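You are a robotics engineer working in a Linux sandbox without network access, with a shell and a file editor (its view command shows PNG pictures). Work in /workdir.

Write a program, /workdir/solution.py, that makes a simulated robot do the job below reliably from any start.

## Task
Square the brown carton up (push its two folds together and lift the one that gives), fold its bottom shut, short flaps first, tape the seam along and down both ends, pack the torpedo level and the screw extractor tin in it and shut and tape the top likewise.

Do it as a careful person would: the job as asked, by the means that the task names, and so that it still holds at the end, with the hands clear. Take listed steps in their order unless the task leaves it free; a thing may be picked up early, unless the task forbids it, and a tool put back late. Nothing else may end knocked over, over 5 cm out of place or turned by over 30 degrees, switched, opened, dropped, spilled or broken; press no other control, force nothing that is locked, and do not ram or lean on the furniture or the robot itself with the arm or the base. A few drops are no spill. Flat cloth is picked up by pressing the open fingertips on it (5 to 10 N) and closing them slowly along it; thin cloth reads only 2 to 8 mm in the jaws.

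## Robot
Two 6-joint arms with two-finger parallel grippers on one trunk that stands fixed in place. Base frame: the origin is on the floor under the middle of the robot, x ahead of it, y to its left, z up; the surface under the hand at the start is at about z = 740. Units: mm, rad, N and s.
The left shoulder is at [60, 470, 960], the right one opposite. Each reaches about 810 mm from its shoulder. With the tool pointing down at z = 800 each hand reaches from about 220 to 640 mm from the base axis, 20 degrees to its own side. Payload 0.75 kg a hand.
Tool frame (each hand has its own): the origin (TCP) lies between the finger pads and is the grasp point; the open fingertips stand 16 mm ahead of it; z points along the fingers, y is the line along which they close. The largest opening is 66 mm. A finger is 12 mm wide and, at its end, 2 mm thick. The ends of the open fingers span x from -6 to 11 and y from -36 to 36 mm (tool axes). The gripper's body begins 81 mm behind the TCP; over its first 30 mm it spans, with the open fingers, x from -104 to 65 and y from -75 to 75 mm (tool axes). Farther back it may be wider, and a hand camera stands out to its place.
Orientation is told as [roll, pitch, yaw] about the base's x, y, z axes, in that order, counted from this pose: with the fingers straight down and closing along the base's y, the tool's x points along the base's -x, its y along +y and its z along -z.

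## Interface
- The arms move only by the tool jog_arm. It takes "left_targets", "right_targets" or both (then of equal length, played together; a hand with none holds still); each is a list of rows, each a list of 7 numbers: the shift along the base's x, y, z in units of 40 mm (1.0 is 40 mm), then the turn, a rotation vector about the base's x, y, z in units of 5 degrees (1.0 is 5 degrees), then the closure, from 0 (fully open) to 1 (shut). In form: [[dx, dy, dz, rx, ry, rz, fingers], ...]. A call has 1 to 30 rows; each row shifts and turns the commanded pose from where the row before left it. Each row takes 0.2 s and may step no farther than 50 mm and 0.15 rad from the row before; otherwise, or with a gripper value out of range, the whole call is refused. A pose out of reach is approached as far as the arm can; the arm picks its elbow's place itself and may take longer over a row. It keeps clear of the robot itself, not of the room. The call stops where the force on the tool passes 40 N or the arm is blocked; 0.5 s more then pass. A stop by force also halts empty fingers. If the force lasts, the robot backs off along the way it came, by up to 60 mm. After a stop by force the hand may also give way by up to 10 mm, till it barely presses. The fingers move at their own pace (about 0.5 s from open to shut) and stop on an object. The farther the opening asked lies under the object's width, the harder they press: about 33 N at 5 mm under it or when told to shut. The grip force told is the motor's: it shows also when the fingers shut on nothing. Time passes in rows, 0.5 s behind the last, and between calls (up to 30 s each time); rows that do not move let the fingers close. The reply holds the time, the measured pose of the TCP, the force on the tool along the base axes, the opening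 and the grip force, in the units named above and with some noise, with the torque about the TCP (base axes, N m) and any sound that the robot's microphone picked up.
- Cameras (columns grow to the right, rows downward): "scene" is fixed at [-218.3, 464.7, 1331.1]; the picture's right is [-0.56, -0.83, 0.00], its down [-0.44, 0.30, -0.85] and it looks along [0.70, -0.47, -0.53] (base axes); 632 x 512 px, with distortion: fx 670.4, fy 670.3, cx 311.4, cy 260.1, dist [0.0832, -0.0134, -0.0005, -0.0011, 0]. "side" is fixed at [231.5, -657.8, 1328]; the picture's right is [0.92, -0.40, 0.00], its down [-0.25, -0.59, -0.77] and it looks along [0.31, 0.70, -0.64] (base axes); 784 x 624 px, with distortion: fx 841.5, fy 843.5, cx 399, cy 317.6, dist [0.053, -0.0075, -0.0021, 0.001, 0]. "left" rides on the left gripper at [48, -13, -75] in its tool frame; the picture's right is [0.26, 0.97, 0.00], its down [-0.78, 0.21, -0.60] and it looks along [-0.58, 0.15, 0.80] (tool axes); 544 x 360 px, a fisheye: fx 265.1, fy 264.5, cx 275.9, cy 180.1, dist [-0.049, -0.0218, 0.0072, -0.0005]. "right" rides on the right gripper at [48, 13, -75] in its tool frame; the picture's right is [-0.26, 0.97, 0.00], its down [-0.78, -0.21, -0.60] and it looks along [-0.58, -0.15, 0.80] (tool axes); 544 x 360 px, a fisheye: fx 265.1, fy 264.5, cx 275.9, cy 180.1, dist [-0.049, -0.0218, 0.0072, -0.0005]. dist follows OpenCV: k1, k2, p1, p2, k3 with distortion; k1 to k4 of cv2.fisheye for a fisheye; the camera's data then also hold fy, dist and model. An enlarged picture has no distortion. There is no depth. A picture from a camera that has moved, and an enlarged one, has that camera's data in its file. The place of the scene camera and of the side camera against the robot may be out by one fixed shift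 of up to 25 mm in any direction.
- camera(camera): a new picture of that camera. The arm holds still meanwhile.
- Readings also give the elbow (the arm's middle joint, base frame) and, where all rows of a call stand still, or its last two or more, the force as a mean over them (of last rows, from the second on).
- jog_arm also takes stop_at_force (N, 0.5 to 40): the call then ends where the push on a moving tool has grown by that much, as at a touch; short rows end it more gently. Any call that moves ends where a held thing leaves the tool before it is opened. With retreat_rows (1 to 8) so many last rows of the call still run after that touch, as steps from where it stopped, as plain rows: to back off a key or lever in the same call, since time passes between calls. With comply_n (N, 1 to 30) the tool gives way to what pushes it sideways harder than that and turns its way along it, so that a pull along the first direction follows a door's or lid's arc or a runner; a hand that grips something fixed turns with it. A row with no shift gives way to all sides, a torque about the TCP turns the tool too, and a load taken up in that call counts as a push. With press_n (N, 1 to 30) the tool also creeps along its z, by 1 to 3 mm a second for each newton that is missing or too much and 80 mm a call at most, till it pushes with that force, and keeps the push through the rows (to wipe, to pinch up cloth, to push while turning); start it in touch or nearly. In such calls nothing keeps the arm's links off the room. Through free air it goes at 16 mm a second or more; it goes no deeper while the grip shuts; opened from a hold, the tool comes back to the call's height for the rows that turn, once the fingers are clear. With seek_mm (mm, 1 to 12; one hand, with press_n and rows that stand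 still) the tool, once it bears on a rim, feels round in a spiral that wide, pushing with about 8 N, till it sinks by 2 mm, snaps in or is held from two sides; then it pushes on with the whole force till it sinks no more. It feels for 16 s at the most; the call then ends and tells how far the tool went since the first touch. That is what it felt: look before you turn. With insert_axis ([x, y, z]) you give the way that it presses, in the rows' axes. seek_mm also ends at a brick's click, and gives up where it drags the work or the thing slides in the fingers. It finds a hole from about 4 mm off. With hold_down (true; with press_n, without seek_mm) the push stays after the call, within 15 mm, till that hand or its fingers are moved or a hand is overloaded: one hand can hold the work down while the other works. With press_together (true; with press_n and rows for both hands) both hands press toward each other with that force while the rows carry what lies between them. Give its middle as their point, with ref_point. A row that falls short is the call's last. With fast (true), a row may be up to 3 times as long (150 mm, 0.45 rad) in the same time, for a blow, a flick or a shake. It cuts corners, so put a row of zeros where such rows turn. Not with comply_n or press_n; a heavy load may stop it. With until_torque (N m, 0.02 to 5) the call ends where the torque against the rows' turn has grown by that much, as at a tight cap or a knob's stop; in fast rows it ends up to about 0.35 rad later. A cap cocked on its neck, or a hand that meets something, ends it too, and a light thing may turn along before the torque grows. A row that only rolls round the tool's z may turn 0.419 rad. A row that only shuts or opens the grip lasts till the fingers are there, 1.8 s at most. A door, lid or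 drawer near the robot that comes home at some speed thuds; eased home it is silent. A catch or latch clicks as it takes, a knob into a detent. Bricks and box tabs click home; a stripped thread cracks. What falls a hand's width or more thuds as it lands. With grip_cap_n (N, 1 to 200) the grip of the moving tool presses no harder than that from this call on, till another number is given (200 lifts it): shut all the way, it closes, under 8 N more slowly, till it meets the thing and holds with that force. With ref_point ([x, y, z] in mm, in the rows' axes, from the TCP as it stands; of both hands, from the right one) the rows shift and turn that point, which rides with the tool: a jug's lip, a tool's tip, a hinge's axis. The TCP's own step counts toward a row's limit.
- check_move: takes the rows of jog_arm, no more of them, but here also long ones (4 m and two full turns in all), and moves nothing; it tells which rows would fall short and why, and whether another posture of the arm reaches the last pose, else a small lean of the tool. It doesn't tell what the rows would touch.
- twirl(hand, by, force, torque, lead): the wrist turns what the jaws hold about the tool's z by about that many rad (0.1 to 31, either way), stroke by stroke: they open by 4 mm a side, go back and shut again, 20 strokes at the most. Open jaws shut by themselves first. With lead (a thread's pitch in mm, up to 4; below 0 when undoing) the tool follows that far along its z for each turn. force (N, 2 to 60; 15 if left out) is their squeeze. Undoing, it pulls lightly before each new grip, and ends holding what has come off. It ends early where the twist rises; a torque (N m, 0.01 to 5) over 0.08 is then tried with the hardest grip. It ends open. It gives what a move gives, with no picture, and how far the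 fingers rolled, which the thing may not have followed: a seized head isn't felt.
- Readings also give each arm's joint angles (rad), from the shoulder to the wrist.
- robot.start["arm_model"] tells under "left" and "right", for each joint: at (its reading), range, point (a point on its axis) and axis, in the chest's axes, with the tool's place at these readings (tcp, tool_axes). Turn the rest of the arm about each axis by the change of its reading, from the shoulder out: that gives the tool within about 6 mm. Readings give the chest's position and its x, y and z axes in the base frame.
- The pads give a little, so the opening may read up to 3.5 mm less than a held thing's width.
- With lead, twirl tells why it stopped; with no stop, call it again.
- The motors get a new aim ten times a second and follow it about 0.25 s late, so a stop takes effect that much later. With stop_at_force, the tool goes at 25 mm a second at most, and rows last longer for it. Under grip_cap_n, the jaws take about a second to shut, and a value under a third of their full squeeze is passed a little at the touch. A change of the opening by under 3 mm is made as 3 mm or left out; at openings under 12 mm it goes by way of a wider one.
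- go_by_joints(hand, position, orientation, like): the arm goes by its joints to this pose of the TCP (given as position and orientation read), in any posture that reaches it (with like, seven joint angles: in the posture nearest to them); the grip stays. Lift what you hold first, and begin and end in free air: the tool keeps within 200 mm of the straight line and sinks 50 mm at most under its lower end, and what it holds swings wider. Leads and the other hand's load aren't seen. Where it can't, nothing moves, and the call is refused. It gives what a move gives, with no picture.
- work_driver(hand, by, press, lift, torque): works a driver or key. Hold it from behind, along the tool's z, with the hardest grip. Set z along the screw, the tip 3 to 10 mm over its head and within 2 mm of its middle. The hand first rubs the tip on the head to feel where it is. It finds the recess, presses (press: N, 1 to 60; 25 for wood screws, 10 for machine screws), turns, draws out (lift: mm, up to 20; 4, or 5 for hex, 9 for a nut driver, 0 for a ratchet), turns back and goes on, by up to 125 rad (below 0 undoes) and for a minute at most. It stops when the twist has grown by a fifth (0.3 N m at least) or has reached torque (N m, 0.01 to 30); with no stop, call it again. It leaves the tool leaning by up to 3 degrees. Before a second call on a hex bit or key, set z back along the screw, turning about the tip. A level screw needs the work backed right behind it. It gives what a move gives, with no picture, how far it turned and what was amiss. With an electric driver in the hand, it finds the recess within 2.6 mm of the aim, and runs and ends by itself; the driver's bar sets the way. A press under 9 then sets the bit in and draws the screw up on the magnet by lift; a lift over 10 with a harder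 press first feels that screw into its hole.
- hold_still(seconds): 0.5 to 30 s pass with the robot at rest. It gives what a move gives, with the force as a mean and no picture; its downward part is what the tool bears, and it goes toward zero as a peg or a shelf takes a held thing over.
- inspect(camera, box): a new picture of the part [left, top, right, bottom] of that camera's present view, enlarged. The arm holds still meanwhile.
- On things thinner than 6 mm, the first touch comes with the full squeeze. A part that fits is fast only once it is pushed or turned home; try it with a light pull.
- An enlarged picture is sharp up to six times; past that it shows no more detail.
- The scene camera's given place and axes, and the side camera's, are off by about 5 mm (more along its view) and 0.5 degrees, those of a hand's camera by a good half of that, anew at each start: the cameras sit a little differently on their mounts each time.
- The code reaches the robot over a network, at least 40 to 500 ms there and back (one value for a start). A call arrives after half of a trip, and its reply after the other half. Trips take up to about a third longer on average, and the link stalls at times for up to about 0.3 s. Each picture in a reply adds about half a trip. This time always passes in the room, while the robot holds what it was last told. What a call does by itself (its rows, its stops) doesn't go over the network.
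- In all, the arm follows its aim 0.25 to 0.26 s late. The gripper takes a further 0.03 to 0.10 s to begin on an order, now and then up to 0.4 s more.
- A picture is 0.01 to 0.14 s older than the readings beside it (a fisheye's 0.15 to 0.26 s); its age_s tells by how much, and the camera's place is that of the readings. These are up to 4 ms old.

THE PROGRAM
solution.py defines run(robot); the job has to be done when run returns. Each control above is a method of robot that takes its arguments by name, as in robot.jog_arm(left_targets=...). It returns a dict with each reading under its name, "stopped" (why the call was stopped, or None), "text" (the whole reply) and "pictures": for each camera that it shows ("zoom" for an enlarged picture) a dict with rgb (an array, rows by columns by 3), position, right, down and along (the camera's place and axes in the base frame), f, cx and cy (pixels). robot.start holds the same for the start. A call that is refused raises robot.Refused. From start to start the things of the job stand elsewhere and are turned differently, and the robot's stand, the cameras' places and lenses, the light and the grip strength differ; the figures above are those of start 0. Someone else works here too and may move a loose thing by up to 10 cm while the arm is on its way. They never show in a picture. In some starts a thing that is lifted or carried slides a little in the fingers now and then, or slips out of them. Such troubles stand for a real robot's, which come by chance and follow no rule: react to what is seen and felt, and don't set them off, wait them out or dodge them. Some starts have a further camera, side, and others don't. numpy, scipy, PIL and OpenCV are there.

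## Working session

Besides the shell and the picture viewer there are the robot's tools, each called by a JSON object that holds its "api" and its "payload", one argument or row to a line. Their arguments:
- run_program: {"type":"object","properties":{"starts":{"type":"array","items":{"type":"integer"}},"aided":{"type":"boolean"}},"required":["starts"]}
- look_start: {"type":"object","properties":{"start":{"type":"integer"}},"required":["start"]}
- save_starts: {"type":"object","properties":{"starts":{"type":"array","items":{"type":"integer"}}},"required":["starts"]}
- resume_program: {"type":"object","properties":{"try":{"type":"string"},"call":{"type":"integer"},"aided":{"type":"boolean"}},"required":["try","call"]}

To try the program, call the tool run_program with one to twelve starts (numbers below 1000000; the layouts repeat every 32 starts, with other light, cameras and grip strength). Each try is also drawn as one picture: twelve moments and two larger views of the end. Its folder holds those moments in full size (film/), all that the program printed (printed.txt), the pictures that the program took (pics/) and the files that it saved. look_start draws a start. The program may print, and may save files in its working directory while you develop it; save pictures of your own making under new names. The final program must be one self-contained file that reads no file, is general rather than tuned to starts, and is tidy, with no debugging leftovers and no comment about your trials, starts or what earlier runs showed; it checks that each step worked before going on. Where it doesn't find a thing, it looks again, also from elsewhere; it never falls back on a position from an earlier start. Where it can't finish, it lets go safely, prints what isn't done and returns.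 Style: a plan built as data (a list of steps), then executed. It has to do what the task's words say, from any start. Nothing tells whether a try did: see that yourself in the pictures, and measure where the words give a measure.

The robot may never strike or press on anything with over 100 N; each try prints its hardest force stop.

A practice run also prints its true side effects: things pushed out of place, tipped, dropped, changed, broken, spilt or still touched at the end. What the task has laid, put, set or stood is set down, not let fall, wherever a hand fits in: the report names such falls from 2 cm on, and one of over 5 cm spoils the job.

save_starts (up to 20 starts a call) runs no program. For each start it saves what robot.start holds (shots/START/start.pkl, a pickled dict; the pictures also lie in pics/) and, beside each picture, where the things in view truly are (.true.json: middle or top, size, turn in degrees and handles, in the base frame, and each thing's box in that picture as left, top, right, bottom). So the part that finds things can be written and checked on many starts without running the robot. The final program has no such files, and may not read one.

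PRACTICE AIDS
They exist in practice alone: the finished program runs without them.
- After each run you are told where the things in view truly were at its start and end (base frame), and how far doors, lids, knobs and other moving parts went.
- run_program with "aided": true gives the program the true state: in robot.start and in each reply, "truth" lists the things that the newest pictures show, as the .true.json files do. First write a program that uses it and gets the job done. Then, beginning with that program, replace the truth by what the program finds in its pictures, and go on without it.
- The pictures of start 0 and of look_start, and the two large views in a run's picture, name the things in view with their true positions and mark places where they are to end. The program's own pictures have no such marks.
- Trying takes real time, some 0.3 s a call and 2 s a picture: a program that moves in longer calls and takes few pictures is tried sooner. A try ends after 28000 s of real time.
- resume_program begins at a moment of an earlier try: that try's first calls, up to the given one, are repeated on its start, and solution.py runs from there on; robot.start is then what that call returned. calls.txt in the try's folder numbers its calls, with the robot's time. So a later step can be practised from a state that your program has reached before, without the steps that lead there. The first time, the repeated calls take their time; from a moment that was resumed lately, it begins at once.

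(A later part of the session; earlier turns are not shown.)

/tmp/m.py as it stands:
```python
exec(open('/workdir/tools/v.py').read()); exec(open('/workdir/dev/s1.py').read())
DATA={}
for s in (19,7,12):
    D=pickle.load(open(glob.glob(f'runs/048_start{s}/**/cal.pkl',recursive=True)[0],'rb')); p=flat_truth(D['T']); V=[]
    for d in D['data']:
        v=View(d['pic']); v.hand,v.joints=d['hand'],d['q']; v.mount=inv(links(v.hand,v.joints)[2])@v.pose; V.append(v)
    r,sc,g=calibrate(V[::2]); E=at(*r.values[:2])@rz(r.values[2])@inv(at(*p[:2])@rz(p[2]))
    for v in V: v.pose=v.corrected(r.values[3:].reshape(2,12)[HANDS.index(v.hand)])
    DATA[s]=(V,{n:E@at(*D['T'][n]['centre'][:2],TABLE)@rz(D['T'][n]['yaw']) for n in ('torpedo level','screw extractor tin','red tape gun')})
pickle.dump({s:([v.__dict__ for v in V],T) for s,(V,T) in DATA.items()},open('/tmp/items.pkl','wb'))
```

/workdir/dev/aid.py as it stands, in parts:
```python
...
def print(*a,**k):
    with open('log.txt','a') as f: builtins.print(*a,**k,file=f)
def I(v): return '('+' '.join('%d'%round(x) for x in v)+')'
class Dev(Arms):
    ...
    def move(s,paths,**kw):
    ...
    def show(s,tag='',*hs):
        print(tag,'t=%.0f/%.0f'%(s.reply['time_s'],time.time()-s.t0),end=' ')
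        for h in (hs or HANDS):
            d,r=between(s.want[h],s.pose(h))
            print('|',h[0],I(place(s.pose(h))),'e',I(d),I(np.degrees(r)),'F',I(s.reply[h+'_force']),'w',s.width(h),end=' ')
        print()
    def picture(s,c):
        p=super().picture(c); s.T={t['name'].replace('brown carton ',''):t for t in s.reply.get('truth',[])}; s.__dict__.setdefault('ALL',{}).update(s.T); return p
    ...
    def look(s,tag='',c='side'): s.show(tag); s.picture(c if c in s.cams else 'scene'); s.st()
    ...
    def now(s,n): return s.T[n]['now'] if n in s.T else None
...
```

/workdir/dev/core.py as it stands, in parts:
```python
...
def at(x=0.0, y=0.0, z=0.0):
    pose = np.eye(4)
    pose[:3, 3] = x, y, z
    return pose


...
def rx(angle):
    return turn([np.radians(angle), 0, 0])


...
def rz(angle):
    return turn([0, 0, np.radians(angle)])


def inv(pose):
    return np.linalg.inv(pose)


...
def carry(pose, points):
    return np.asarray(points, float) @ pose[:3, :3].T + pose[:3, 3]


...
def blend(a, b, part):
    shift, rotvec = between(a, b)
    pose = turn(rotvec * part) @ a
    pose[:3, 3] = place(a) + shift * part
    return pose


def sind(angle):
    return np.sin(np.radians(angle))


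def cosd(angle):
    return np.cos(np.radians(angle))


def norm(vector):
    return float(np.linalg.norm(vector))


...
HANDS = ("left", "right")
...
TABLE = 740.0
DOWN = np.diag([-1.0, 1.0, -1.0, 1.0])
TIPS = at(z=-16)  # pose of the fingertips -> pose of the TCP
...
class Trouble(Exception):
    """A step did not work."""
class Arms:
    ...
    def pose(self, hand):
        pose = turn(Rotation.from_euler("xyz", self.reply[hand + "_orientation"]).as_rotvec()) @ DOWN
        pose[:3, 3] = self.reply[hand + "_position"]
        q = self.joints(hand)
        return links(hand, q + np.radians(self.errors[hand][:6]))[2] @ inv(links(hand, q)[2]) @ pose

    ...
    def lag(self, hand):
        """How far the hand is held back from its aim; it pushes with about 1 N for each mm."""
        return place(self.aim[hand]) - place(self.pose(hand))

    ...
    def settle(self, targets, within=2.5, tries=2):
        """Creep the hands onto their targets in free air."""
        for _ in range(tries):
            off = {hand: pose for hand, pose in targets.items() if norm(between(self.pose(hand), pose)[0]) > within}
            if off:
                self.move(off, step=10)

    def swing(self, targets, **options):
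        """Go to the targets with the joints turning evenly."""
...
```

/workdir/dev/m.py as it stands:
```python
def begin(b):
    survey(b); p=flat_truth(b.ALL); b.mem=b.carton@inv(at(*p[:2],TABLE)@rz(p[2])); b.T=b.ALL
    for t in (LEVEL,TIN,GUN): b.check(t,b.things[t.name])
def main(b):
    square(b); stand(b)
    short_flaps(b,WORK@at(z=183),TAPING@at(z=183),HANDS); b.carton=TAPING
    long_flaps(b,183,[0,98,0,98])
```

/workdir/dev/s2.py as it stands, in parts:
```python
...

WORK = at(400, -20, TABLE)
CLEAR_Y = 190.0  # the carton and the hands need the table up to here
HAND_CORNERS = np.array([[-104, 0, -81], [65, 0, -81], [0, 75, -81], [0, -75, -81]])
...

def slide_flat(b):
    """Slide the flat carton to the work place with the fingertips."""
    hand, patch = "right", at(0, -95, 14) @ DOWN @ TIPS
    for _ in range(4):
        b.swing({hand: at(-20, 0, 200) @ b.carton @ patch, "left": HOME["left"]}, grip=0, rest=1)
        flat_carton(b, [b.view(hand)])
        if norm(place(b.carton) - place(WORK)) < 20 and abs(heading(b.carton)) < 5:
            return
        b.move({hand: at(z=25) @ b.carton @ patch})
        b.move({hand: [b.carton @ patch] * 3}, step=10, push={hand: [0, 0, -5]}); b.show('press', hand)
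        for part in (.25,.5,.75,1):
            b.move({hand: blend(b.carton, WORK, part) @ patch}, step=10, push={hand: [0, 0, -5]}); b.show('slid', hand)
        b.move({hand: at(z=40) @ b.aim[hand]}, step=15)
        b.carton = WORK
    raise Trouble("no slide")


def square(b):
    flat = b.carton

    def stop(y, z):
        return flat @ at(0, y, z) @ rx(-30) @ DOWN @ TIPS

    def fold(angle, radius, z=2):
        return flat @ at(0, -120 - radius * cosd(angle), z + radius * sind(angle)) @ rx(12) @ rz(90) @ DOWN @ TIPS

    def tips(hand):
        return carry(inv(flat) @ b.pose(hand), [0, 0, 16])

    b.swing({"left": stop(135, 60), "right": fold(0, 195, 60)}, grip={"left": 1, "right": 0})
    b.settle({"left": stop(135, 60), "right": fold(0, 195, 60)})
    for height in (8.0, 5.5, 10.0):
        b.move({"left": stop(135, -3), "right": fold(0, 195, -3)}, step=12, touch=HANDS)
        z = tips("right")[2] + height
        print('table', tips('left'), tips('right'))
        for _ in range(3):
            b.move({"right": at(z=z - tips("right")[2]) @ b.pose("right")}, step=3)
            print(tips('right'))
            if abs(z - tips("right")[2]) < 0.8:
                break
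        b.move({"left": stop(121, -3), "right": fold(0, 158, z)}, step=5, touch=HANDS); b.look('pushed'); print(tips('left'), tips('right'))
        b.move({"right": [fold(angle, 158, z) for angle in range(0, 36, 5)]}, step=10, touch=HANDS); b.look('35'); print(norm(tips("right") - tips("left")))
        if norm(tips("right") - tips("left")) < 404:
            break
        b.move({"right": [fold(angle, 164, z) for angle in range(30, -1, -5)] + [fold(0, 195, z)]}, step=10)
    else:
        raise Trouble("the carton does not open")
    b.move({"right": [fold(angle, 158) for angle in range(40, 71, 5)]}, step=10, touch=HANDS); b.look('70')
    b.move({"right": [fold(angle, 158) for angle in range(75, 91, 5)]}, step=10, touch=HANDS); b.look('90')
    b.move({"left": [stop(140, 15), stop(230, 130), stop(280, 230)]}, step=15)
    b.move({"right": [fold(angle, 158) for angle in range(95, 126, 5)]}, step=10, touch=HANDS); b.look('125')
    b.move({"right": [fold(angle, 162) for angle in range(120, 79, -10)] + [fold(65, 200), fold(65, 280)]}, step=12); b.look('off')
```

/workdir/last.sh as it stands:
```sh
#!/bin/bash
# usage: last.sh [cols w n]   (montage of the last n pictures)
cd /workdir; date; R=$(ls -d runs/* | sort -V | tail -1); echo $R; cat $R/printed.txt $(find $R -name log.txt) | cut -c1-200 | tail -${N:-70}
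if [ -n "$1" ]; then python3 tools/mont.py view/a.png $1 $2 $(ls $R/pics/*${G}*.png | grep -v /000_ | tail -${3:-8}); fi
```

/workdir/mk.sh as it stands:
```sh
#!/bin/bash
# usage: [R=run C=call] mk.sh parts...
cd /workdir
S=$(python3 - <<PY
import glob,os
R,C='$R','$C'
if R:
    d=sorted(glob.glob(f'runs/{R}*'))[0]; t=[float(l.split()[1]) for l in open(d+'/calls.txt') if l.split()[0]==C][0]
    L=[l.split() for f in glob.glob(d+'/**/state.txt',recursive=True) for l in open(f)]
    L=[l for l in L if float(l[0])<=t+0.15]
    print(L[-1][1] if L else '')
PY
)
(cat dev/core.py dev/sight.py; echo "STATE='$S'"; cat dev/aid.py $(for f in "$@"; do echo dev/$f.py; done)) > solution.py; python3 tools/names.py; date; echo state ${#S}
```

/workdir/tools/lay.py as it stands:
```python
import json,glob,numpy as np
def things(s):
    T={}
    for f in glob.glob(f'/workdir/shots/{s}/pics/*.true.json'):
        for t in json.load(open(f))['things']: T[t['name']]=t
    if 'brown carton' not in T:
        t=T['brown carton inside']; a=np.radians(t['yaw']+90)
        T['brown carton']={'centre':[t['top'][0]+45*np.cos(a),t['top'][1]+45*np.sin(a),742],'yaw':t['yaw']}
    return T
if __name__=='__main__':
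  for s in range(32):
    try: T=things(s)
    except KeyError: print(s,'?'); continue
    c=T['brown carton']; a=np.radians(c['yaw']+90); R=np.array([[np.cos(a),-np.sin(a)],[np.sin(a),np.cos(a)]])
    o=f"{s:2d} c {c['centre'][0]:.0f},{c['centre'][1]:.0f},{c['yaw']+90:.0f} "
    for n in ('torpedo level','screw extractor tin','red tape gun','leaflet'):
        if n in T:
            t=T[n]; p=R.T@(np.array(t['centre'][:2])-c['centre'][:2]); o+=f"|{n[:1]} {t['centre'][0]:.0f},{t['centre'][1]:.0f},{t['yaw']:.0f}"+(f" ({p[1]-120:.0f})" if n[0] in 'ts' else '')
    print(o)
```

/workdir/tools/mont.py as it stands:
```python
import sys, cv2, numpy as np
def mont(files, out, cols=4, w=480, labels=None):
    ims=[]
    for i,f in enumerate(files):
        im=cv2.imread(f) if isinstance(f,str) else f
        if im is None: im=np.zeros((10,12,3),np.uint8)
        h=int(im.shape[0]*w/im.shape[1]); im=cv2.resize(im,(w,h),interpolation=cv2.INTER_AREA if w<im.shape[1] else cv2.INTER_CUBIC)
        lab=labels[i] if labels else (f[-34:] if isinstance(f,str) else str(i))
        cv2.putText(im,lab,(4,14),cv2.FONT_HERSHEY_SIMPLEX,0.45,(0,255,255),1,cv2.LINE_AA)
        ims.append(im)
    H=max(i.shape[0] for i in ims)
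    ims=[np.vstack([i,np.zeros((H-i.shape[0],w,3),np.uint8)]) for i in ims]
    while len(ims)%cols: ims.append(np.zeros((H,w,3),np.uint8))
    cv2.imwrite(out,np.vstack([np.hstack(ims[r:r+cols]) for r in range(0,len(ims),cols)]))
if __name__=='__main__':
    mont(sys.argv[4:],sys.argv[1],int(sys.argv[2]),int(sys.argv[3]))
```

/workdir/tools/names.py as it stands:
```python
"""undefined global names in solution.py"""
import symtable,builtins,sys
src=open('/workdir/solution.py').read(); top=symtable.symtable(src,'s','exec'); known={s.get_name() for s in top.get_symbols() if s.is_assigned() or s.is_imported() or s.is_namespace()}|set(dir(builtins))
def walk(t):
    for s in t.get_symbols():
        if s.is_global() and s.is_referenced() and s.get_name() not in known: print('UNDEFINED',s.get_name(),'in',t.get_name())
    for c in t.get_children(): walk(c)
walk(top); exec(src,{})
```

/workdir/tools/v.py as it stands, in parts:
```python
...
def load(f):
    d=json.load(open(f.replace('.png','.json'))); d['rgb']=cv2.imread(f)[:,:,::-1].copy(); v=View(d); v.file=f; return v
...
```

```bash
cd /workdir; cat > dev/e1.py <<'E'
def main(b):
    flat=b.carton
    def stop(y,z,lean,spin): return flat@at(0,y,z)@rx(-lean)@rz(spin)@DOWN@TIPS
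    def fold(angle,radius,z,lean): return flat@at(0,-120-radius*cosd(angle),z+radius*sind(angle))@rx(lean)@rz(90)@DOWN@TIPS
    def tips(hand): return carry(inv(flat)@b.pose(hand),[0,0,16])
    b.strict=False
    b.swing({"left":stop(140,60,30,0),"right":fold(0,200,60,12)},grip={"left":1,"right":0})
    for ll,ls,g,rl,z in [(30,0,1,12,0),(30,0,1,25,0),(30,0,1,38,0),(30,0,1,0,0),(30,0,1,-10,0),(38,0,1,12,0),(38,0,1,30,0),(20,-90,0,12,0),(20,-90,0,30,0),(28,-90,0,12,0),(28,-90,0,30,0),(10,-90,0,30,0)]:
        b.move({"left":stop(140,25,ll,ls),"right":fold(0,200,25,rl)},grip={"left":g,"right":0},rest=1)
        b.move({"left":stop(140,-2,ll,ls),"right":fold(0,200,z,rl)},step=12,touch=HANDS)
        t0=tips('left'),tips('right')
        b.move({"left":stop(121-(ls!=0)*-3,-2,ll,ls),"right":fold(0,161,z,rl)},step=6,touch=HANDS)
        print('##',ll,ls,rl,I(t0[0]),I(t0[1]),I(tips('left')),I(tips('right')),I(b.lag('right')),I(b.reply['right_force']))
        b.move({"right":[fold(a,161,z,rl) for a in range(0,26,5)]},step=10,touch=HANDS); b.picture('side')
        print('   ->',b.now('left wall'),b.T['brown carton']['tilt'],I(b.T['brown carton']['centre']),round(norm(tips('left')-tips('right'))),I(b.lag('right')),I(b.reply['right_force']))
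        b.move({"right":[fold(a,165,z,rl) for a in range(20,-1,-5)]+[fold(0,200,5,rl)]},step=12)
        b.move({"left":stop(140,5,ll,ls)},step=12); b.picture('side'); print('   rest',b.now('left wall'))
E
R=052 C=57 ./mk.sh s1 s2 s3 m e1
```

```text
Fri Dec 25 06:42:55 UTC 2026
state 2684
```

{"api": "resume_program", "payload": {
  "try": "052_start19",
  "call": 57,
  "aided": true
}}

```text
start 19: the program ran to its end; ended at 252 s after 97 calls; force stops 14, the hardest at 46 N; side effects: none; picture: runs/054_start19/film.png
truly, at the start (base frame, mm): brown carton middle [356.0, -142.0, 742.0], turned -91.0 degrees; torpedo level middle [343.0, 150.0, 759.0], turned -143.0 degrees; brown carton inside top [311.0, -141.0, 828.0], turned -91.0 degrees; screw extractor tin middle [520.0, 143.0, 755.0], turned -100.0 degrees; brown carton left wall middle [357.0, -106.0, 749.0], turned to 2.0 degrees (shut 90.0, open 0.0); brown carton left bottom flap middle [267.0, -105.0, 749.0], turned to 0.0 degrees (shut 90.0, open 0.0); brown carton front bottom flap middle [262.0, -140.0, 742.0], turned to 0.0 degrees (shut 90.0, open 0.0); brown carton left top flap middle [447.0, -108.0, 749.0], turned to 0.0 degrees (shut 90.0, open 0.0); brown carton front top flap middle [450.0, -143.0, 742.0], turned to 0.0 degrees (shut 90.0, open 0.0); brown carton back wall middle [353.0, -311.0, 752.0], turned to 178.0 degrees (shut 90.0, open 0.0); brown carton back bottom flap middle [259.0, -310.0, 752.0], turned to 0.0 degrees (shut 90.0, open 0.0); brown carton back top flap middle [447.0, -313.0, 752.0], turned to 0.0 degrees (shut 90.0, open 0.0); brown carton right wall middle [352.0, -347.0, 745.0], turned to 2.0 degrees (shut 90.0, open 0.0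); brown carton right bottom flap middle [263.0, -345.0, 745.0], turned to -0.0 degrees (shut 90.0, open 0.0); brown carton right top flap middle [442.0, -348.0, 745.0], turned to -0.0 degrees (shut 90.0, open 0.0)
truly, at the end (base frame, mm): brown carton middle [411.0, -23.0, 742.0], turned -89.0 degrees; torpedo level middle [338.0, 236.0, 751.0], turned -170.0 degrees; brown carton inside top [366.0, -24.0, 828.0], turned -89.0 degrees; screw extractor tin middle [532.0, 236.0, 755.0], turned -180.0 degrees; brown carton left wall middle [410.0, 12.0, 749.0], turned to 2.1 degrees (shut 90.0, open 0.0); brown carton right wall middle [414.0, -228.0, 745.0], turned to 2.1 degrees (shut 90.0, open 0.0); brown carton left bottom flap middle [320.0, 10.0, 749.0], turned to 0.0 degrees (shut 90.0, open 0.0); brown carton left top flap middle [500.0, 13.0, 749.0], turned to 0.0 degrees (shut 90.0, open 0.0); brown carton right bottom flap middle [324.0, -230.0, 745.0], turned to 0.2 degrees (shut 90.0, open 0.0); brown carton back wall middle [414.0, -193.0, 752.0], turned to 177.9 degrees (shut 90.0, open 0.0); brown carton front bottom flap middle [317.0, -25.0, 742.0], turned to 0.3 degrees (shut 90.0, open 0.0); brown carton front top flap middle [504.0, -22.0, 742.0], turned to 0.2 degrees (shut 90.0, open 0.0); brown carton back bottom flap middle [320.0, -195.0, 752.0], turned to 0.0 degrees (shut 90.0, open 0.0); brown carton back top flap middle [507.0, -192.0, 752.0], turned to 0.0 degrees (shut 90.0, open 0.0); red tape gun middle [518.0, -537.0, 769.0], turned -8.0 degrees; leaflet middle [717.0, -166.0, 873.0], turned -95.0 degrees
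truly, parts that move: brown carton left wall turns from 90 (shut) to 0 (open) degrees: 2 at the start, 2 to 24.1 on the way, 2.1 at the end; brown carton left bottom flap turns from 90 (shut) to 0 (open) degrees: 0 at the start, 0 to 0 on the way, 0 at the end; brown carton front bottom flap turns from 90 (shut) to 0 (open) degrees: 0 at the start, 0 to 0.3 on the way, 0.3 at the end; brown carton left top flap turns from 90 (shut) to 0 (open) degrees: 0 at the start, 0 to 0 on the way, 0 at the end; brown carton front top flap turns from 90 (shut) to 0 (open) degrees: 0 at the start, 0 to 0.2 on the way, 0.2 at the end; brown carton back wall turns from 90 (shut) to 0 (open) degrees: 178 at the start, 155.9 to 178 on the way, 177.9 at the end; brown carton back bottom flap turns from 90 (shut) to 0 (open) degrees: 0 at the start, 0 to 0 on the way, 0 at the end; brown carton back top flap turns from 90 (shut) to 0 (open) degrees: 0 at the start, 0 to 0 on the way, 0 at the end
```

```bash
cd /workdir; ./last.sh
```

```text
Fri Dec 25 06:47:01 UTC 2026
runs/054_start19
   TEXT ['stopped in row 5 (right hand): the force on the tool passed its limit at 40 N (the readings are from after the stop); the commanded pose is now the measured one']
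## 30 0 12 (0 140 2) (1 -320 4) (4 133 2) (2 -315 4) (0 0 0) (2 2 1)
   TEXT ['stopped in row 5 (right hand): the force on the tool passed its limit at 40 N (the readings are from after the stop); the commanded pose is now the measured one']
   -> 2.0 0 (401 -24 742) 436 (0 0 0) (2 5 1)
   rest 2.0
   TEXT ['stopped in row 4 (right hand): the force on the tool passed its limit at 41 N (the readings are from after the stop); the commanded pose is now the measured one']
## 30 0 25 (-3 140 2) (0 -319 6) (-1 133 2) (2 -318 6) (0 0 0) (0 0 -1)
   TEXT ['stopped in row 4 (right hand): the force on the tool passed its limit at 43 N (the readings are from after the stop); the commanded pose is now the measured one']
   -> 2.0 0 (400 -27 742) 447 (0 0 0) (0 -4 7)
   rest 2.0
   TEXT ['stopped in row 3 (right hand): the force on the tool passed its limit at 46 N (the readings are from after the stop); the commanded pose is now the measured one']
## 30 0 38 (1 139 3) (1 -320 8) (1 133 3) (3 -320 8) (0 0 0) (-1 -4 6)
   TEXT ['stopped in row 4 (right hand): the force on the tool passed its limit at 40 N (the readings are from after the stop); the commanded pose is now the measured one']
   -> 2.0 0 (401 -26 742) 453 (0 0 0) (2 1 1)
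   rest 2.0
## 30 0 0 (0 139 3) (0 -321 3) (3 124 2) (3 -296 3) (-3 15 -3) (-16 -21 14)
   -> 23.4 0 (413 -21 742) 410 (-3 14 4) (-2 -12 -7)
   rest 2.3
## 30 0 -10 (0 139 4) (1 -319 3) (2 125 2) (3 -297 3) (-3 15 -3) (-12 -21 10)
   -> 24.1 0 (415 -21 742) 412 (-4 16 2) (-2 -15 -4)
   rest 2.3
## 38 0 12 (6 133 17) (1 -320 4) (2 122 2) (5 -294 5) (-5 13 -5) (-12 -20 14)
   -> 24.1 0 (413 -22 742) 407 (-6 11 1) (-2 -13 -5)
   rest 2.6
   TEXT ['stopped in row 4 (right hand): the force on the tool passed its limit at 40 N (the readings are from after the stop); the commanded pose is now the measured one']
## 38 0 30 (0 138 4) (0 -319 7) (2 131 3) (2 -316 7) (0 0 0) (1 2 -1)
   TEXT ['stopped in row 4 (right hand): the force on the tool passed its limit at 44 N (the readings are from after the stop); the commanded pose is now the measured one']
   -> 2.6 0 (411 -27 742) 442 (0 0 0) (-3 -2 2)
   rest 2.1
## 20 -90 12 (-1 141 4) (0 -321 4) (5 128 5) (5 -291 4) (-5 10 -4) (-12 -16 19)
   -> 23.6 0 (413 -20 742) 409 (-3 11 2) (-2 -10 -7)
   rest 2.3
   TEXT ['stopped in row 4 (right hand): the force on the tool passed its limit at 42 N (the readings are from after the stop); the commanded pose is now the measured one']
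## 20 -90 30 (0 139 4) (0 -320 7) (2 134 5) (1 -319 7) (0 0 0) (0 -1 3)
   TEXT ['stopped in row 4 (right hand): the force on the tool passed its limit at 40 N (the readings are from after the stop); the commanded pose is now the measured one']
   -> 2.3 0 (412 -21 742) 452 (0 0 0) (1 -1 0)
   rest 2.1
## 28 -90 12 (0 140 6) (0 -321 4) (5 127 6) (5 -294 5) (-4 13 -5) (-11 -14 6)
   -> 23.8 0 (410 -22 742) 409 (-4 11 2) (-4 -12 -6)
   rest 2.8
   TEXT ['stopped in row 4 (right hand): the force on the tool passed its limit at 43 N (the readings are from after the stop); the commanded pose is now the measured one']
## 28 -90 30 (2 138 6) (0 -321 7) (4 134 6) (2 -320 7) (0 0 0) (-9 -12 16)
   TEXT ['stopped in row 4 (right hand): the force on the tool passed its limit at 40 N (the readings are from after the stop); the commanded pose is now the measured one']
   -> 2.8 0 (409 -26 742) 449 (0 0 0) (-2 -1 4)
   rest 2.1
   TEXT ['stopped in row 4 (right hand): the force on the tool passed its limit at 40 N (the readings are from after the stop); the commanded pose is now the measured one']
## 10 -90 30 (-1 142 3) (1 -319 7) (2 138 3) (3 -317 7) (0 0 0) (-1 1 0)
   TEXT ['stopped in row 4 (right hand): the force on the tool passed its limit at 40 N (the readings are from after the stop); the commanded pose is now the measured one']
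   -> 2.1 0 (410 -24 742) 455 (0 0 0) (2 1 2)
   rest 2.1
```

```bash
cd /workdir; python3 tools/lay.py 2>/dev/null | head -40 | cut -c1-150; python3 - <<'E'
p='/workdir/dev/s2.py'; s=open(p).read()
a=s.index("def square(b):")
s=s[:a]+'''def square(b):
    flat = b.carton

    def stop(y, z):
        return flat @ at(0, y, z) @ rx(-45) @ DOWN @ TIPS

    def fold(angle, radius=160, z=2):
        lean = np.interp(angle, [15, 50], [first_lean, 12])
        return flat @ at(0, -118 - radius * cosd(angle), z + radius * sind(angle)) @ rx(lean) @ rz(90) @ DOWN @ TIPS

    def span():
        return norm(carry(b.pose("left"), [0, 0, 16]) - carry(b.pose("right"), [0, 0, 16]))

    for first_lean in (-5, -14, 0):
        b.swing({"left": stop(131, 50), "right": fold(0, 195, 50)}, grip={"left": 1, "right": 0})
        b.settle({"left": stop(131, 50), "right": fold(0, 195, 50)})
        b.move({"left": stop(131, -2), "right": fold(0, 195)}, step=12, touch=HANDS)
        b.move({"right": fold(0, 155)}, step=6, touch=HANDS); b.look('pushed'); print(span())
        b.move({"right": [fold(angle, 156) for angle in range(0, 31, 5)]}, step=10, touch=HANDS); b.look('30'); print(span())
        if span() < 412:
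            break
        b.move({"right": [fold(angle, 164) for angle in range(25, -1, -5)] + [fold(0, 195, 5)]}, step=10)
    else:
        raise Trouble("the carton does not open")
    b.move({"right": [fold(angle) for angle in range(35, 71, 5)]}, step=10, touch=HANDS); b.look('70')
    b.move({"right": [fold(angle) for angle in range(75, 91, 5)]}, step=10, touch=HANDS); b.look('90')
    b.move({"left": [stop(150, 20), stop(230, 130), stop(280, 230)]}, step=15)
    b.move({"right": [fold(angle) for angle in range(95, 126, 5)]}, step=10, touch=HANDS); b.look('125')
    b.move({"right": [fold(angle, 164) for angle in range(120, 79, -10)] + [fold(65, 200), fold(65, 280)]}, step=12); b.look('off')
'''
s=s.replace("WORK = at(400, -20, TABLE)","WORK = at(400, -20, TABLE)\nSQUARING = at(400, -85, TABLE)")
a=s.index("def slide_flat"); e=s.index("def square")
s=s[:a]+s[a:e].replace("WORK","SQUARING").replace('''        for part in (.25,.5,.75,1):
            b.move({hand: blend(b.carton, SQUARING, part) @ patch}, step=10, push={hand: [0, 0, -5]}); b.show('slid', hand)
''','''        b.move({hand: [blend(b.carton, SQUARING, part) @ patch for part in (0.25, 0.5, 0.75, 1)]}, step=10, push={hand: [0, 0, -5]}); b.show('slid', hand)
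''')+s[e:]
open(p,'w').write(s)
E
sed -i 's/    square(b); stand(b)/    slide_flat(b); square(b); stand(b)/' dev/m.py; R=052 C=47 ./mk.sh s1 s2 s3 m
```

```text
 0 c 398,5,4 |t 363,255,-127 (132)|s 561,339,-69 (202)|l 723,-59,-80
 1 c 370,-115,0 |t 346,59,152 (54)|s 469,207,-39 (202)|r 414,-563,5
 2 c 479,-96,-3 |t 447,177,58 (151)|s 581,135,-61 (116)
 3 c 418,-4,-2 |t 353,262,47 (144)|s 515,284,-47 (171)|l 726,-15,-84
 4 c 389,-195,-3 |t 278,67,-41 (136)|s 540,95,148 (178)|r 481,-548,-13|l 799,-223,-92
 5 c 365,-68,-14 |t 439,254,108 (210)|s 275,212,144 (130)|l 682,-158,-98
 6 c 461,-243,23 |t 358,-20,170 (126)|s 429,136,-157 (241)|r 423,-650,19
 7 c 333,-73,17 |t 469,127,-14 (31)|s 541,257,87 (135)
 8 c 455,-105,-4 |t 411,160,34 (141)|s 650,223,102 (221)|r 478,-534,-1
 9 c 475,-65,15 |t 426,240,-152 (187)|s 624,194,46 (92)
10 c 370,-215,0 |t 317,5,-19 (100)|s 534,-29,50 (66)|r 413,-663,5
11 c 433,-107,0 |t 401,202,-78 (189)|s 536,162,58 (149)
12 c 429,-99,-7 |t 390,160,-95 (132)|s 630,112,15 (114)
13 c 435,-73,-10 |t 413,282,121 (226)|s 592,241,-158 (216)
14 c 295,-70,5 |t 466,81,-95 (16)|s 569,10,102 (-64)|l 724,-292,-79
15 c 480,-161,12 |t 297,48,172 (122)|s 582,81,-74 (96)
16 c 441,-201,-19 |t 378,178,112 (218)|s 664,112,-4 (249)|r 450,-638,24|l 706,-253,-103
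17 c 424,-177,-16 |t 433,144,-107 (191)|s 291,66,74 (77)|r 409,-575,2
18 c 429,-217,2 |t 480,122,180 (217)|s 451,-19,116 (78)|r 513,-613,5
19 c 356,-142,-1 |t 343,150,-143 (172)|s 520,143,-100 (168)
20 c 431,-89,-10 |t 472,152,-78 (124)|s 599,135,101 (130)
21 c 475,-163,19 |t 442,96,-139 (136)|s 603,137,-19 (122)|l 811,-227,-86
22 c 460,-168,2 |t 379,9,-163 (60)|s 427,105,-178 (154)
23 c 470,-65,0 |t 383,206,-122 (151)|s 679,181,-157 (126)
24 c 420,-165,0 |t 654,104,-88 (149)|s 353,1,-172 (46)|r 463,-613,5
25 c 433,-127,-1 |t 295,68,3 (73)|s 549,141,117 (150)|l 690,-160,-93
26 c 406,-239,-5 |t 286,-8,136 (100)|s 533,32,82 (161)|r 309,-631,3
27 c 420,-65,0 |t 617,55,100 (0)|s 599,206,18 (151)
28 c 407,-123,0 |t 393,86,-150 (89)|s 432,210,-179 (213)|l 725,-133,-76
29 c 355,-54,-13 |t 356,171,-51 (99)|s 455,290,175 (238)
30 c 388,-113,1 |t 322,72,10 (66)|s 541,154,-58 (144)|r 483,-511,-14
31 c 389,-139,14 |t 297,102,142 (136)|s 591,165,166 (126)|r 391,-534,3|l 747,-187,-98
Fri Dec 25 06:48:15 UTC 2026
state 2684
```

{"api": "resume_program", "payload": {
  "try": "051_start19",
  "call": 46,
  "aided": true
}}

```text
start 19: the program ran to its end; ended at 216 s after 74 calls; force stops 0; side effects: none; picture: runs/055_start19/film.png
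truly, at the start (base frame, mm): brown carton middle [356.0, -142.0, 742.0], turned -91.0 degrees; torpedo level middle [343.0, 150.0, 759.0], turned -143.0 degrees; brown carton inside top [311.0, -141.0, 828.0], turned -91.0 degrees; screw extractor tin middle [520.0, 143.0, 755.0], turned -100.0 degrees; brown carton left wall middle [357.0, -106.0, 749.0], turned to 2.0 degrees (shut 90.0, open 0.0); brown carton left bottom flap middle [267.0, -105.0, 749.0], turned to 0.0 degrees (shut 90.0, open 0.0); brown carton front bottom flap middle [262.0, -140.0, 742.0], turned to 0.0 degrees (shut 90.0, open 0.0); brown carton left top flap middle [447.0, -108.0, 749.0], turned to 0.0 degrees (shut 90.0, open 0.0); brown carton front top flap middle [450.0, -143.0, 742.0], turned to 0.0 degrees (shut 90.0, open 0.0); brown carton back wall middle [353.0, -311.0, 752.0], turned to 178.0 degrees (shut 90.0, open 0.0); brown carton back bottom flap middle [259.0, -310.0, 752.0], turned to 0.0 degrees (shut 90.0, open 0.0); brown carton back top flap middle [447.0, -313.0, 752.0], turned to 0.0 degrees (shut 90.0, open 0.0); brown carton right wall middle [352.0, -347.0, 745.0], turned to 2.0 degrees (shut 90.0, open 0.0); brown carton right bottom flap middle [263.0, -345.0, 745.0], turned to -0.0 degrees (shut 90.0, open 0.0); brown carton right top flap middle [442.0, -348.0, 745.0], turned to -0.0 degrees (shut 90.0, open 0.0)
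truly, at the end (base frame, mm): brown carton middle [411.0, 79.0, 742.0], turned -93.0 degrees; torpedo level middle [338.0, 239.0, 759.0], turned 178.0 degrees; brown carton inside top [366.0, 81.0, 828.0], turned -93.0 degrees; screw extractor tin middle [532.0, 236.0, 755.0], turned -180.0 degrees; brown carton back bottom flap middle [309.0, -68.0, 822.0], turned to 0.0 degrees (shut 90.0, open 0.0); brown carton back wall middle [403.0, -73.0, 822.0], turned to 153.2 degrees (shut 90.0, open 0.0); brown carton right bottom flap middle [311.0, -113.0, 780.0], turned to -0.0 degrees (shut 90.0, open 0.0); brown carton right wall middle [400.0, -118.0, 780.0], turned to 26.8 degrees (shut 90.0, open 0.0); brown carton back top flap middle [496.0, -78.0, 822.0], turned to 0.0 degrees (shut 90.0, open 0.0); brown carton right top flap middle [490.0, -122.0, 780.0], turned to 0.0 degrees (shut 90.0, open 0.0); brown carton front bottom flap middle [317.0, 84.0, 742.0], turned to 0.5 degrees (shut 90.0, open 0.0); brown carton left bottom flap middle [323.0, 128.0, 784.0], turned to 0.0 degrees (shut 90.0, open 0.0); brown carton left wall middle [413.0, 124.0, 784.0], turned to 26.8 degrees (shut 90.0, open 0.0); brown carton front top flap middle [504.0, 74.0, 742.0], turned to 0.4 degrees (shut 90.0, open 0.0); brown carton left top flap middle [503.0, 119.0, 784.0], turned to -0.0 degrees (shut 90.0, open 0.0); leaflet middle [717.0, -166.0, 873.0], turned -95.0 degrees
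truly, parts that move: brown carton left wall turns from 90 (shut) to 0 (open) degrees: 2 at the start, 2 to 91 on the way, 26.8 at the end; brown carton left bottom flap turns from 90 (shut) to 0 (open) degrees: 0 at the start, 0 to 0 on the way, 0 at the end; brown carton front bottom flap turns from 90 (shut) to 0 (open) degrees: 0 at the start, 0 to 0.5 on the way, 0.5 at the end; brown carton left top flap turns from 90 (shut) to 0 (open) degrees: 0 at the start, 0 to 0 on the way, -0 at the end; brown carton front top flap turns from 90 (shut) to 0 (open) degrees: 0 at the start, 0 to 0.4 on the way, 0.4 at the end; brown carton back wall turns from 90 (shut) to 0 (open) degrees: 178 at the start, 89 to 178 on the way, 153.2 at the end; brown carton back bottom flap turns from 90 (shut) to 0 (open) degrees: 0 at the start, 0 to 0 on the way, 0 at the end; brown carton back top flap turns from 90 (shut) to 0 (open) degrees: 0 at the start, 0 to 0 on the way, 0 at the end
```

```bash
cd /workdir; ./last.sh 4 400 12
```

```text
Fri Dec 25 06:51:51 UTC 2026
runs/055_start19
  check flat (362 -140 -1) share 0.98 n 93 true (361 -139) -1
   carton (356 -142 742) yaw -91.0 tilt 0 wall 2.0 bottom LRFB 0 0 0 0 top LRFB 0 0 0 0
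press t=96/7 | r (359 -235 771) e (-1 0 1) (0 0 0) F (-12 -8 19) w 65.2 
slid t=98/12 | r (402 -182 772) e (2 -2 2) (0 0 0) F (-14 -14 20) w 66.1 
  check flat (405 -85 0) share 0.97 n 93 true (404 -85) -0
   carton (399 -87 742) yaw -90.0 tilt 0 wall 2.0 bottom LRFB 0 0 0 0 top LRFB 0 0 0 0
pushed t=112/29 | l (409 57 754) e (3 0 5) (0 0 0) F (-6 12 10) w 0.0 | r (406 -373 758) e (3 -16 0) (-1 0 0) F (-13 -21 11) w 66.1 
   carton (400 -77 742) yaw -90.0 tilt 0 wall 2.0 bottom LRFB 0 0 0 0 top LRFB 0 0 0 0
420.1522915934023
30 t=115/36 | l (412 59 754) e (6 2 5) (0 0 0) F (-5 13 9) w 0.0 | r (407 -351 834) e (4 -11 -2) (-1 -1 0) F (-3 -11 -3) w 66.1 
   carton (403 -75 742) yaw -90.0 tilt 0 wall 28.3 bottom LRFB 0 0 0 0 top LRFB 0 0 0 0
405.1006466933368
70 t=120/43 | l (412 59 754) e (6 2 4) (0 0 0) F (-4 12 10) w 0.0 | r (410 -265 910) e (6 -3 2) (0 -1 0) F (-12 -10 4) w 66.1 
   carton (404 -76 742) yaw -90.0 tilt 0 wall 69.9 bottom LRFB 0 0 0 0 top LRFB 0 0 0 0
90 t=122/47 | l (412 59 754) e (6 2 4) (0 0 0) F (-6 11 9) w 0.0 | r (410 -205 921) e (6 2 4) (0 -1 0) F (-10 -9 5) w 66.1 
   carton (404 -76 743) yaw -90.0 tilt 1 wall 91.0 bottom LRFB 0 0 0 0 top LRFB 0 0 0 0
125 t=130/58 | l (412 202 985) e (5 -4 4) (-1 0 0) F (2 -1 -7) w 0.0 | r (407 -116 884) e (2 -2 -5) (-1 0 0) F (-11 -10 0) w 66.1 
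   carton (404 36 742) yaw -91.0 tilt 0 wall 32.3 bottom LRFB 0 0 0 0 top LRFB 0 0 0 0
off t=137/65 | l (413 202 987) e (5 -4 6) (-1 0 0) F (3 -2 -5) w 0.0 | r (409 -323 1009) e (6 2 -2) (0 -1 -1) F (-1 0 -8) w 66.1 
   carton (404 36 742) yaw -91.0 tilt 0 wall 32.3 bottom LRFB 0 0 0 0 top LRFB 0 0 0 0
  check lying (423 -46 -2 18) share 0.19 n 49 true (409 38) -1
   carton (404 36 742) yaw -91.0 tilt 0 wall 32.3 bottom LRFB 0 0 0 0 top LRFB 0 0 0 0
squeeze t=147/80 | l (396 67 861) e (-2 0 0) (0 0 0) F (-6 19 5) w 65.8 | r (386 -207 860) e (0 1 -1) (1 0 0) F (-8 -17 6) w 66.1 
   carton (411 78 742) yaw -93.0 tilt 0 wall 26.9 bottom LRFB 0 0 0 0 top LRFB 0 0 0 0
turned t=154/88 | l (424 104 958) e (-9 -13 3) (1 -1 -1) F (2 -2 4) w 66.1 | r (423 -145 953) e (-10 12 -2) (-1 -1 1) F (-10 -4 4) w 66.1 
   carton (411 79 742) yaw -93.0 tilt 0 wall 26.8 bottom LRFB 0 0 0 0 top LRFB 0 0 0 0
down t=155/92 | l (422 105 909) e (-11 -12 3) (1 0 -1) F (-11 4 5) w 66.1 | r (424 -145 904) e (-9 12 -2) (-1 0 1) F (-10 -4 6) w 66.1 
   carton (411 79 742) yaw -93.0 tilt 0 wall 26.8 bottom LRFB 0 0 0 0 top LRFB 0 0 0 0
rolled t=160/98 | l (391 112 938) e (-9 -11 2) (0 0 -2) F (-9 3 6) w 66.1 | r (394 -152 933) e (-6 11 -3) (0 0 1) F (-7 -2 6) w 66.1 
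   carton (411 79 742) yaw -93.0 tilt 0 wall 26.8 bottom LRFB 0 0 0 0 top LRFB 0 0 0 0
70 t=165/105 | l (390 61 938) e (-10 -15 5) (-2 0 -2) F (-10 11 -3) w 66.1 | r (393 -101 934) e (-7 15 1) (2 0 2) F (-12 -11 -2) w 66.1 
   carton (411 79 742) yaw -93.0 tilt 0 wall 26.8 bottom LRFB 0 0 0 0 top LRFB 0 0 0 0
deep t=168/109 | l (397 86 888) e (-3 6 -3) (1 1 0) F (2 -2 5) w 66.1 | r (396 -125 888) e (-4 -5 -4) (-1 0 0) F (4 1 5) w 66.1 
   carton (411 79 742) yaw -93.0 tilt 0 wall 26.8 bottom LRFB 0 0 0 0 top LRFB 0 0 0 0
pinch t=170/113 | l (398 98 898) e (-2 4 -3) (0 0 0) F (-10 11 -2) w 26.0 | r (397 -137 898) e (-3 -4 -3) (-1 0 0) F (-12 -11 -2) w 26.3 
   carton (411 79 742) yaw -93.0 tilt 0 wall 26.8 bottom LRFB 0 0 0 0 top LRFB 0 0 0 0
yawed t=183/128 | l (322 -65 938) e (19 3 7) (1 -3 1) F (2 -4 5) w 66.1 | r (452 -147 934) e (-15 16 2) (2 3 2) F (4 3 5) w 66.1 
   carton (411 79 742) yaw -93.0 tilt 0 wall 26.8 bottom LRFB 0 0 0 0 top LRFB 0 0 0 0
   WARN {'left beyond': 12}
out t=186/133 | l (289 -55 1002) e (-2 6 -2) (-1 0 0) F (-2 2 -7) w 66.1 | r (481 -167 998) e (2 2 -7) (0 1 1) F (10 6 0) w 66.1 
   carton (411 79 742) yaw -93.0 tilt 0 wall 26.8 bottom LRFB 0 0 0 0 top LRFB 0 0 0 0
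  check standing (390 -126 55 0 1 93 0 95 0 0 0 0) share 0.11 n 27 true (412 5) -3
   carton (411 79 742) yaw -93.0 tilt 0 wall 26.8 bottom LRFB 0 0 0 0 top LRFB 0 0 ? 0
backstop t=199/149 | l (361 -34 930) e (0 2 -1) (0 0 0) F (-5 13 1) w 66.1 | r (308 -216 1064) e (-2 0 0) (0 0 0) F (0 1 4) w 0.0 
   carton (411 79 742) yaw -93.0 tilt 0 wall 26.8 bottom LRFB 0 0 0 0 top LRFB 0 0 0 0
near flat t=206/157 | l (361 -35 931) e (0 1 -1) (0 0 0) F (-1 8 2) w 66.1 | r (363 -169 921) e (-6 -4 -22) (-2 2 0) F (3 2 5) w 0.0 
   carton (411 79 742) yaw -93.0 tilt 0 wall 26.8 bottom LRFB 0 0 0 0 top LRFB 0 0 0 0
far flat t=212/163 | l (328 -75 901) e (-3 10 -42) (4 2 0) F (1 -3 4) w 66.1 | r (363 -169 919) e (-7 -5 -25) (-2 3 0) F (0 0 4) w 0.0 
   carton (411 79 742) yaw -93.0 tilt 0 wall 26.8 bottom LRFB 0 0 0 0 top LRFB 0 0 0 0
off t=216/169 | l (327 -74 899) e (-3 11 -44) (4 2 0) F (0 -1 4) w 66.1 | r (473 -233 1049) e (1 2 -4) (0 0 -1) F (-21 -5 -7) w 66.1 
   carton (411 79 742) yaw -93.0 tilt 0 wall 26.8 bottom LRFB 0 0 0 0 top LRFB 0 0 0 0
```

```bash
cd /workdir; d=runs/016_start19; sed -n '/^def run/,$p' $d/solution.py | tail -12; cat $d/printed.txt $d/log.txt 2>/dev/null| cut -c1-200 | tail -14; for r in 017 018 019 020 021 023; do d=runs/${r}_start19; echo "== $r $(grep -o 'wall [0-9.]*' $d/printed.txt $d/log.txt 2>/dev/null | cut -d' ' -f2 | tr '\n' ' ' | cut -c1-120)"; done; python3 -c "
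import json;d=json.load(open('shots/19/pics/000_side.true.json'));d=d if isinstance(d,list) else d.get('things',d)
for t in d:
    if 'wall' in t['name'] or t['name']=='brown carton': print(t)"
```

```text
        b.to('right',b.p['right']+F[:,1]*max(3,13-lag),step=4); b.show()
    b.cam('side'); b.st()
    yC=(b.pos('right')+16*RR[:,2]-O)@F[:,1]; print('yC',yC)
    O=O+F@V(0,yC+290,0)
    def arc(a,r=158): t=np.radians(a); return W(0,-120-r*np.cos(t),2+r*np.sin(t))
    b.go(right=[tr(arc(a)) for a in range(0,41,5)],step=10); b.show(); b.cam('side'); b.st()
    b.go(right=[tr(arc(a)) for a in range(45,81,5)],step=10); b.show(); b.cam('side'); b.st()
    b.go(right=[tr(arc(a,158)) for a in range(85,96,5)],step=10); b.show(); b.cam('side'); b.st()
    b.to('left',b.p['left']+V(0,15,15),step=8); b.cam('side'); b.st()
    b.to('left',b.p['left']+V(0,100,100)); b.to('left',b.p['left']+V(-50,150,150)); b.cam('side'); b.st()
    for amax in (120,):
        b.go(right=[tr(arc(a,158)) for a in range(100,amax+1,5)],step=10); b.show(amax,'right'); b.cam('side'); b.st()
 t=9/10 | l (364 0 756) e (6 8 8) (-1 0 1) F (-6 17 13) w 0.0 | r (352 -423 764) e (1 -9 6) (0 1 0) F (0 -14 4) w 66.1 
 t=10/12 | l (364 0 756) e (6 8 8) (-1 0 1) F (-5 17 15) w 0.0 | r (353 -423 764) e (2 -13 6) (0 1 0) F (0 -21 7) w 66.1 
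   carton [356.0, -131.0, 742.0] yaw -91.0 tilt 0 wall 2.0 bottom LRFB 0 0 0 0 top LRFB 0 0 0 0
yC -277.5794972543705
 t=14/20 | l (365 0 756) e (7 8 8) (-1 -1 1) F (-6 18 15) w 0.0 | r (352 -391 861) e (0 -17 1) (-1 2 -1) F (-4 -21 6) w 66.1 
   carton [355.0, -131.0, 742.0] yaw -92.0 tilt 0 wall 37.7 bottom LRFB 0 0 0 0 top LRFB 0 0 0 0
 t=18/29 | l (365 0 756) e (7 8 8) (-1 -1 1) F (-5 18 14) w 0.0 | r (356 -285 925) e (2 -5 12) (1 0 -1) F (-7 -8 8) w 65.8 
   carton [356.0, -131.0, 743.0] yaw -92.0 tilt 1 wall 82.1 bottom LRFB 0 0 0 0 top LRFB 0 0 0 0
 t=20/34 | l (365 0 756) e (7 8 8) (-1 -1 1) F (-4 16 14) w 0.0 | r (356 -243 926) e (1 -4 11) (1 1 0) F (-7 -9 9) w 66.1 
   carton [355.0, -132.0, 743.0] yaw -92.0 tilt 1 wall 96.8 bottom LRFB 0 0 0 0 top LRFB 0 0 0 0
   carton [355.0, -132.0, 742.0] yaw -92.0 tilt 0 wall 96.4 bottom LRFB 0 0 0 0 top LRFB 0 0 0 0
   carton [355.0, -132.0, 742.0] yaw -92.0 tilt 0 wall 96.9 bottom LRFB 0 0 0 0 top LRFB 0 0 0 0
120 t=29/52 | r (353 -176 901) e (-3 -2 7) (1 1 0) F (-8 -7 4) w 66.1 
   carton [351.0, -140.0, 742.0] yaw -93.0 tilt 0 wall 123.4 bottom LRFB 0 0 0 0 top LRFB 0 0 0 0
== 017 135.0 87.0 84.2 84.2 
== 018 84.2 69.7 69.0 66.9 62.5 76.7 
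== 019 84.2 84.1 88.1 89.5 92.6 91.0 87.3 86.4 84.6 85.0 92.3 93.4 92.0 
== 020 92.0 90.1 89.6 89.3 
== 021 89.0 90.9 91.0 91.0 90.9 
== 023 85.8 87.4 87.3 87.5 
{'name': 'brown carton', 'centre': [356.0, -142.0, 742.0], 'size': [240.0, 101.0, 4.0], 'yaw': -91.0, 'tilt': 0, 'foot_top_z': [740.0, 743.0]}
{'name': 'brown carton left wall', 'centre': [357.0, -106.0, 749.0], 'moves': 'turns', 'axis': [-1.0, 0.02, 0.0], 'pivot': [355.0, -191.0, 750.0], 'now': 2.0, 'shut_open': [90.0, 0.0], 'box': [340, 321, 449, 407]}
{'name': 'brown carton back wall', 'centre': [353.0, -311.0, 752.0], 'moves': 'turns', 'axis': [-1.0, 0.02, 0.0], 'pivot': [351.0, -431.0, 750.0], 'now': 178.0, 'shut_open': [90.0, 0.0], 'box': [372, 390, 546, 576]}
{'name': 'brown carton right wall', 'centre': [352.0, -347.0, 745.0], 'moves': 'turns', 'axis': [-1.0, 0.02, 0.0], 'pivot': [354.0, -262.0, 743.0], 'now': 2.0, 'shut_open': [90.0, 0.0], 'box': [450, 547, 542, 577]}
```

```bash
cd /workdir; d=runs/017_start19; sed -n '/^def run/,$p' $d/solution.py | tail -12; cat $d/printed.txt $d/log.txt 2>/dev/null| cut -c1-200 | tail -8;  d=runs/018_start19; sed -n '/^def run/,$p' $d/solution.py | tail -22;  cat $d/printed.txt $d/log.txt 2>/dev/null| cut -c1-200 | tail -14;
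```

```text
    O,F=cframe(b)
    W=lambda x,y,z:O+F@V(x,y,z)
    RR=Rz(-1)@Rx(12)@Rz(90)@DOWN
    b.R['right']=RR; b.p['right']=b.pos('right')+V(3,2,-7); b.g['left']=1
    B=b.p['right']+16*RR[:,2]-F@V(0,79,136.8)
    def arc(a,r=158): t=np.radians(a); return (B+F@V(0,-r*np.cos(t),r*np.sin(t))-16*RR[:,2],RR,0)
    def cyc(a0,amax,aend):
        b.go(right=[arc(a) for a in range(a0,amax+1,5)],step=10); b.show(amax,'right'); b.cam('side'); b.st()
        b.go(right=[arc(a,162) for a in range(amax,aend-1,-5)],step=10); b.show(aend,'right'); b.cam('side'); b.st()
        b.go(right=[arc(aend-5,175),arc(aend-15,200)],step=6); b.cam('side'); b.st()
    cyc(120,145,90)
    robot.hold_still(seconds=20); b.cam('side'); b.st()
145 t=32/5 | r (363 -125 875) e (5 -2 27) (2 -1 0) F (-11 -16 26) w 66.1 
   carton [361.0, -113.0, 742.0] yaw -92.0 tilt 0 wall 135.0 bottom LRFB 0 0 0 0 top LRFB 0 0 0 0
90 t=38/14 | r (350 -252 916) e (-1 1 -3) (0 2 0) F (11 8 -2) w 66.1 
   carton [361.0, -110.0, 742.0] yaw -92.0 tilt 0 wall 87.0 bottom LRFB 0 0 0 0 top LRFB 0 0 0 0
   carton [361.0, -110.0, 742.0] yaw -92.0 tilt 0 wall 84.2 bottom LRFB 0 0 0 0 top LRFB 0 0 0 0
   carton [361.0, -110.0, 742.0] yaw -92.0 tilt 0 wall 84.2 bottom LRFB 0 0 0 0 top LRFB 0 0 0 0
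def run(robot):
    b=Bot(robot); b.cam('side')
    O,F=cframe(b)
    b.g['left']=0
    b.to('right',b.p['right']+V(0,-80,80))
    def look(): b.cam('side'); b.st()
    turn(b,O+V(0,-9,88),F,V(420,-130,872),np.eye(3),935,look=look)
beside t=86/24 | l (360 54 836) e (-2 5 2) (1 0 -1) F (-6 5 6) w 66.1 | r (347 -288 840) e (-3 -1 7) (1 0 0) F (-5 -2 8) w 66.1 
   carton [361.0, -110.0, 742.0] yaw -92.0 tilt 0 wall 84.2 bottom LRFB 0 0 0 0 top LRFB 0 0 ? 0
squeeze t=88/28 | l (362 13 834) e (2 7 0) (1 0 0) F (-6 11 7) w 66.1 | r (352 -247 840) e (1 -4 7) (1 0 -1) F (-7 -7 7) w 66.1 
   carton [371.0, -111.0, 763.0] yaw -86.0 tilt 10 wall 69.7 bottom LRFB 0 0 0 0 top LRFB 0 0 ? 0
up t=91/32 | l (359 10 921) e (-1 4 -19) (2 1 -1) F (0 3 -7) w 66.1 | r (350 -245 936) e (-2 -1 -4) (1 1 -1) F (-2 -3 -10) w 66.1 
   carton [369.0, -101.0, 769.0] yaw -86.0 tilt 13 wall 69.0 bottom LRFB 0 0 0 0 top LRFB 0 0 0 0
   TEXT ['left hand out of reach, approached as far as the arm can: row 2 (row 2: joint 6 at its end (1 is at the shoulder); short by 6.0 mm and 0.105 rad)', 'right hand out of reach, approached as fa
turned t=92/37 | l (360 8 924) e (-65 13 -17) (-1 -83 -3) F (-2 3 -6) w 66.1 | r (355 -245 939) e (-71 10 -1) (-1 -83 -2) F (-5 0 -4) w 66.1 
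   carton [367.0, -99.0, 771.0] yaw -87.0 tilt 14 wall 66.9 bottom LRFB 0 0 0 0 top LRFB 0 0 0 0
down t=95/41 | l (364 5 881) e (-61 11 4) (-2 -84 -2) F (1 0 5) w 66.1 | r (360 -245 886) e (-66 10 8) (-1 -84 -3) F (5 0 5) w 66.1 
   carton [377.0, -96.0, 769.0] yaw -82.0 tilt 13 wall 62.5 bottom LRFB 0 0 0 0 top LRFB 0 0 ? 0
   TEXT ['right hand out of reach, approached as far as the arm can: row 3 (row 3: joint 6 at its end (1 is at the shoulder); short by 15.0 mm and 0.0 rad)']
   carton [373.0, -93.0, 742.0] yaw -84.0 tilt 0 wall 76.7 bottom LRFB 0 0 0 0 top LRFB 0 0 ? 0
```

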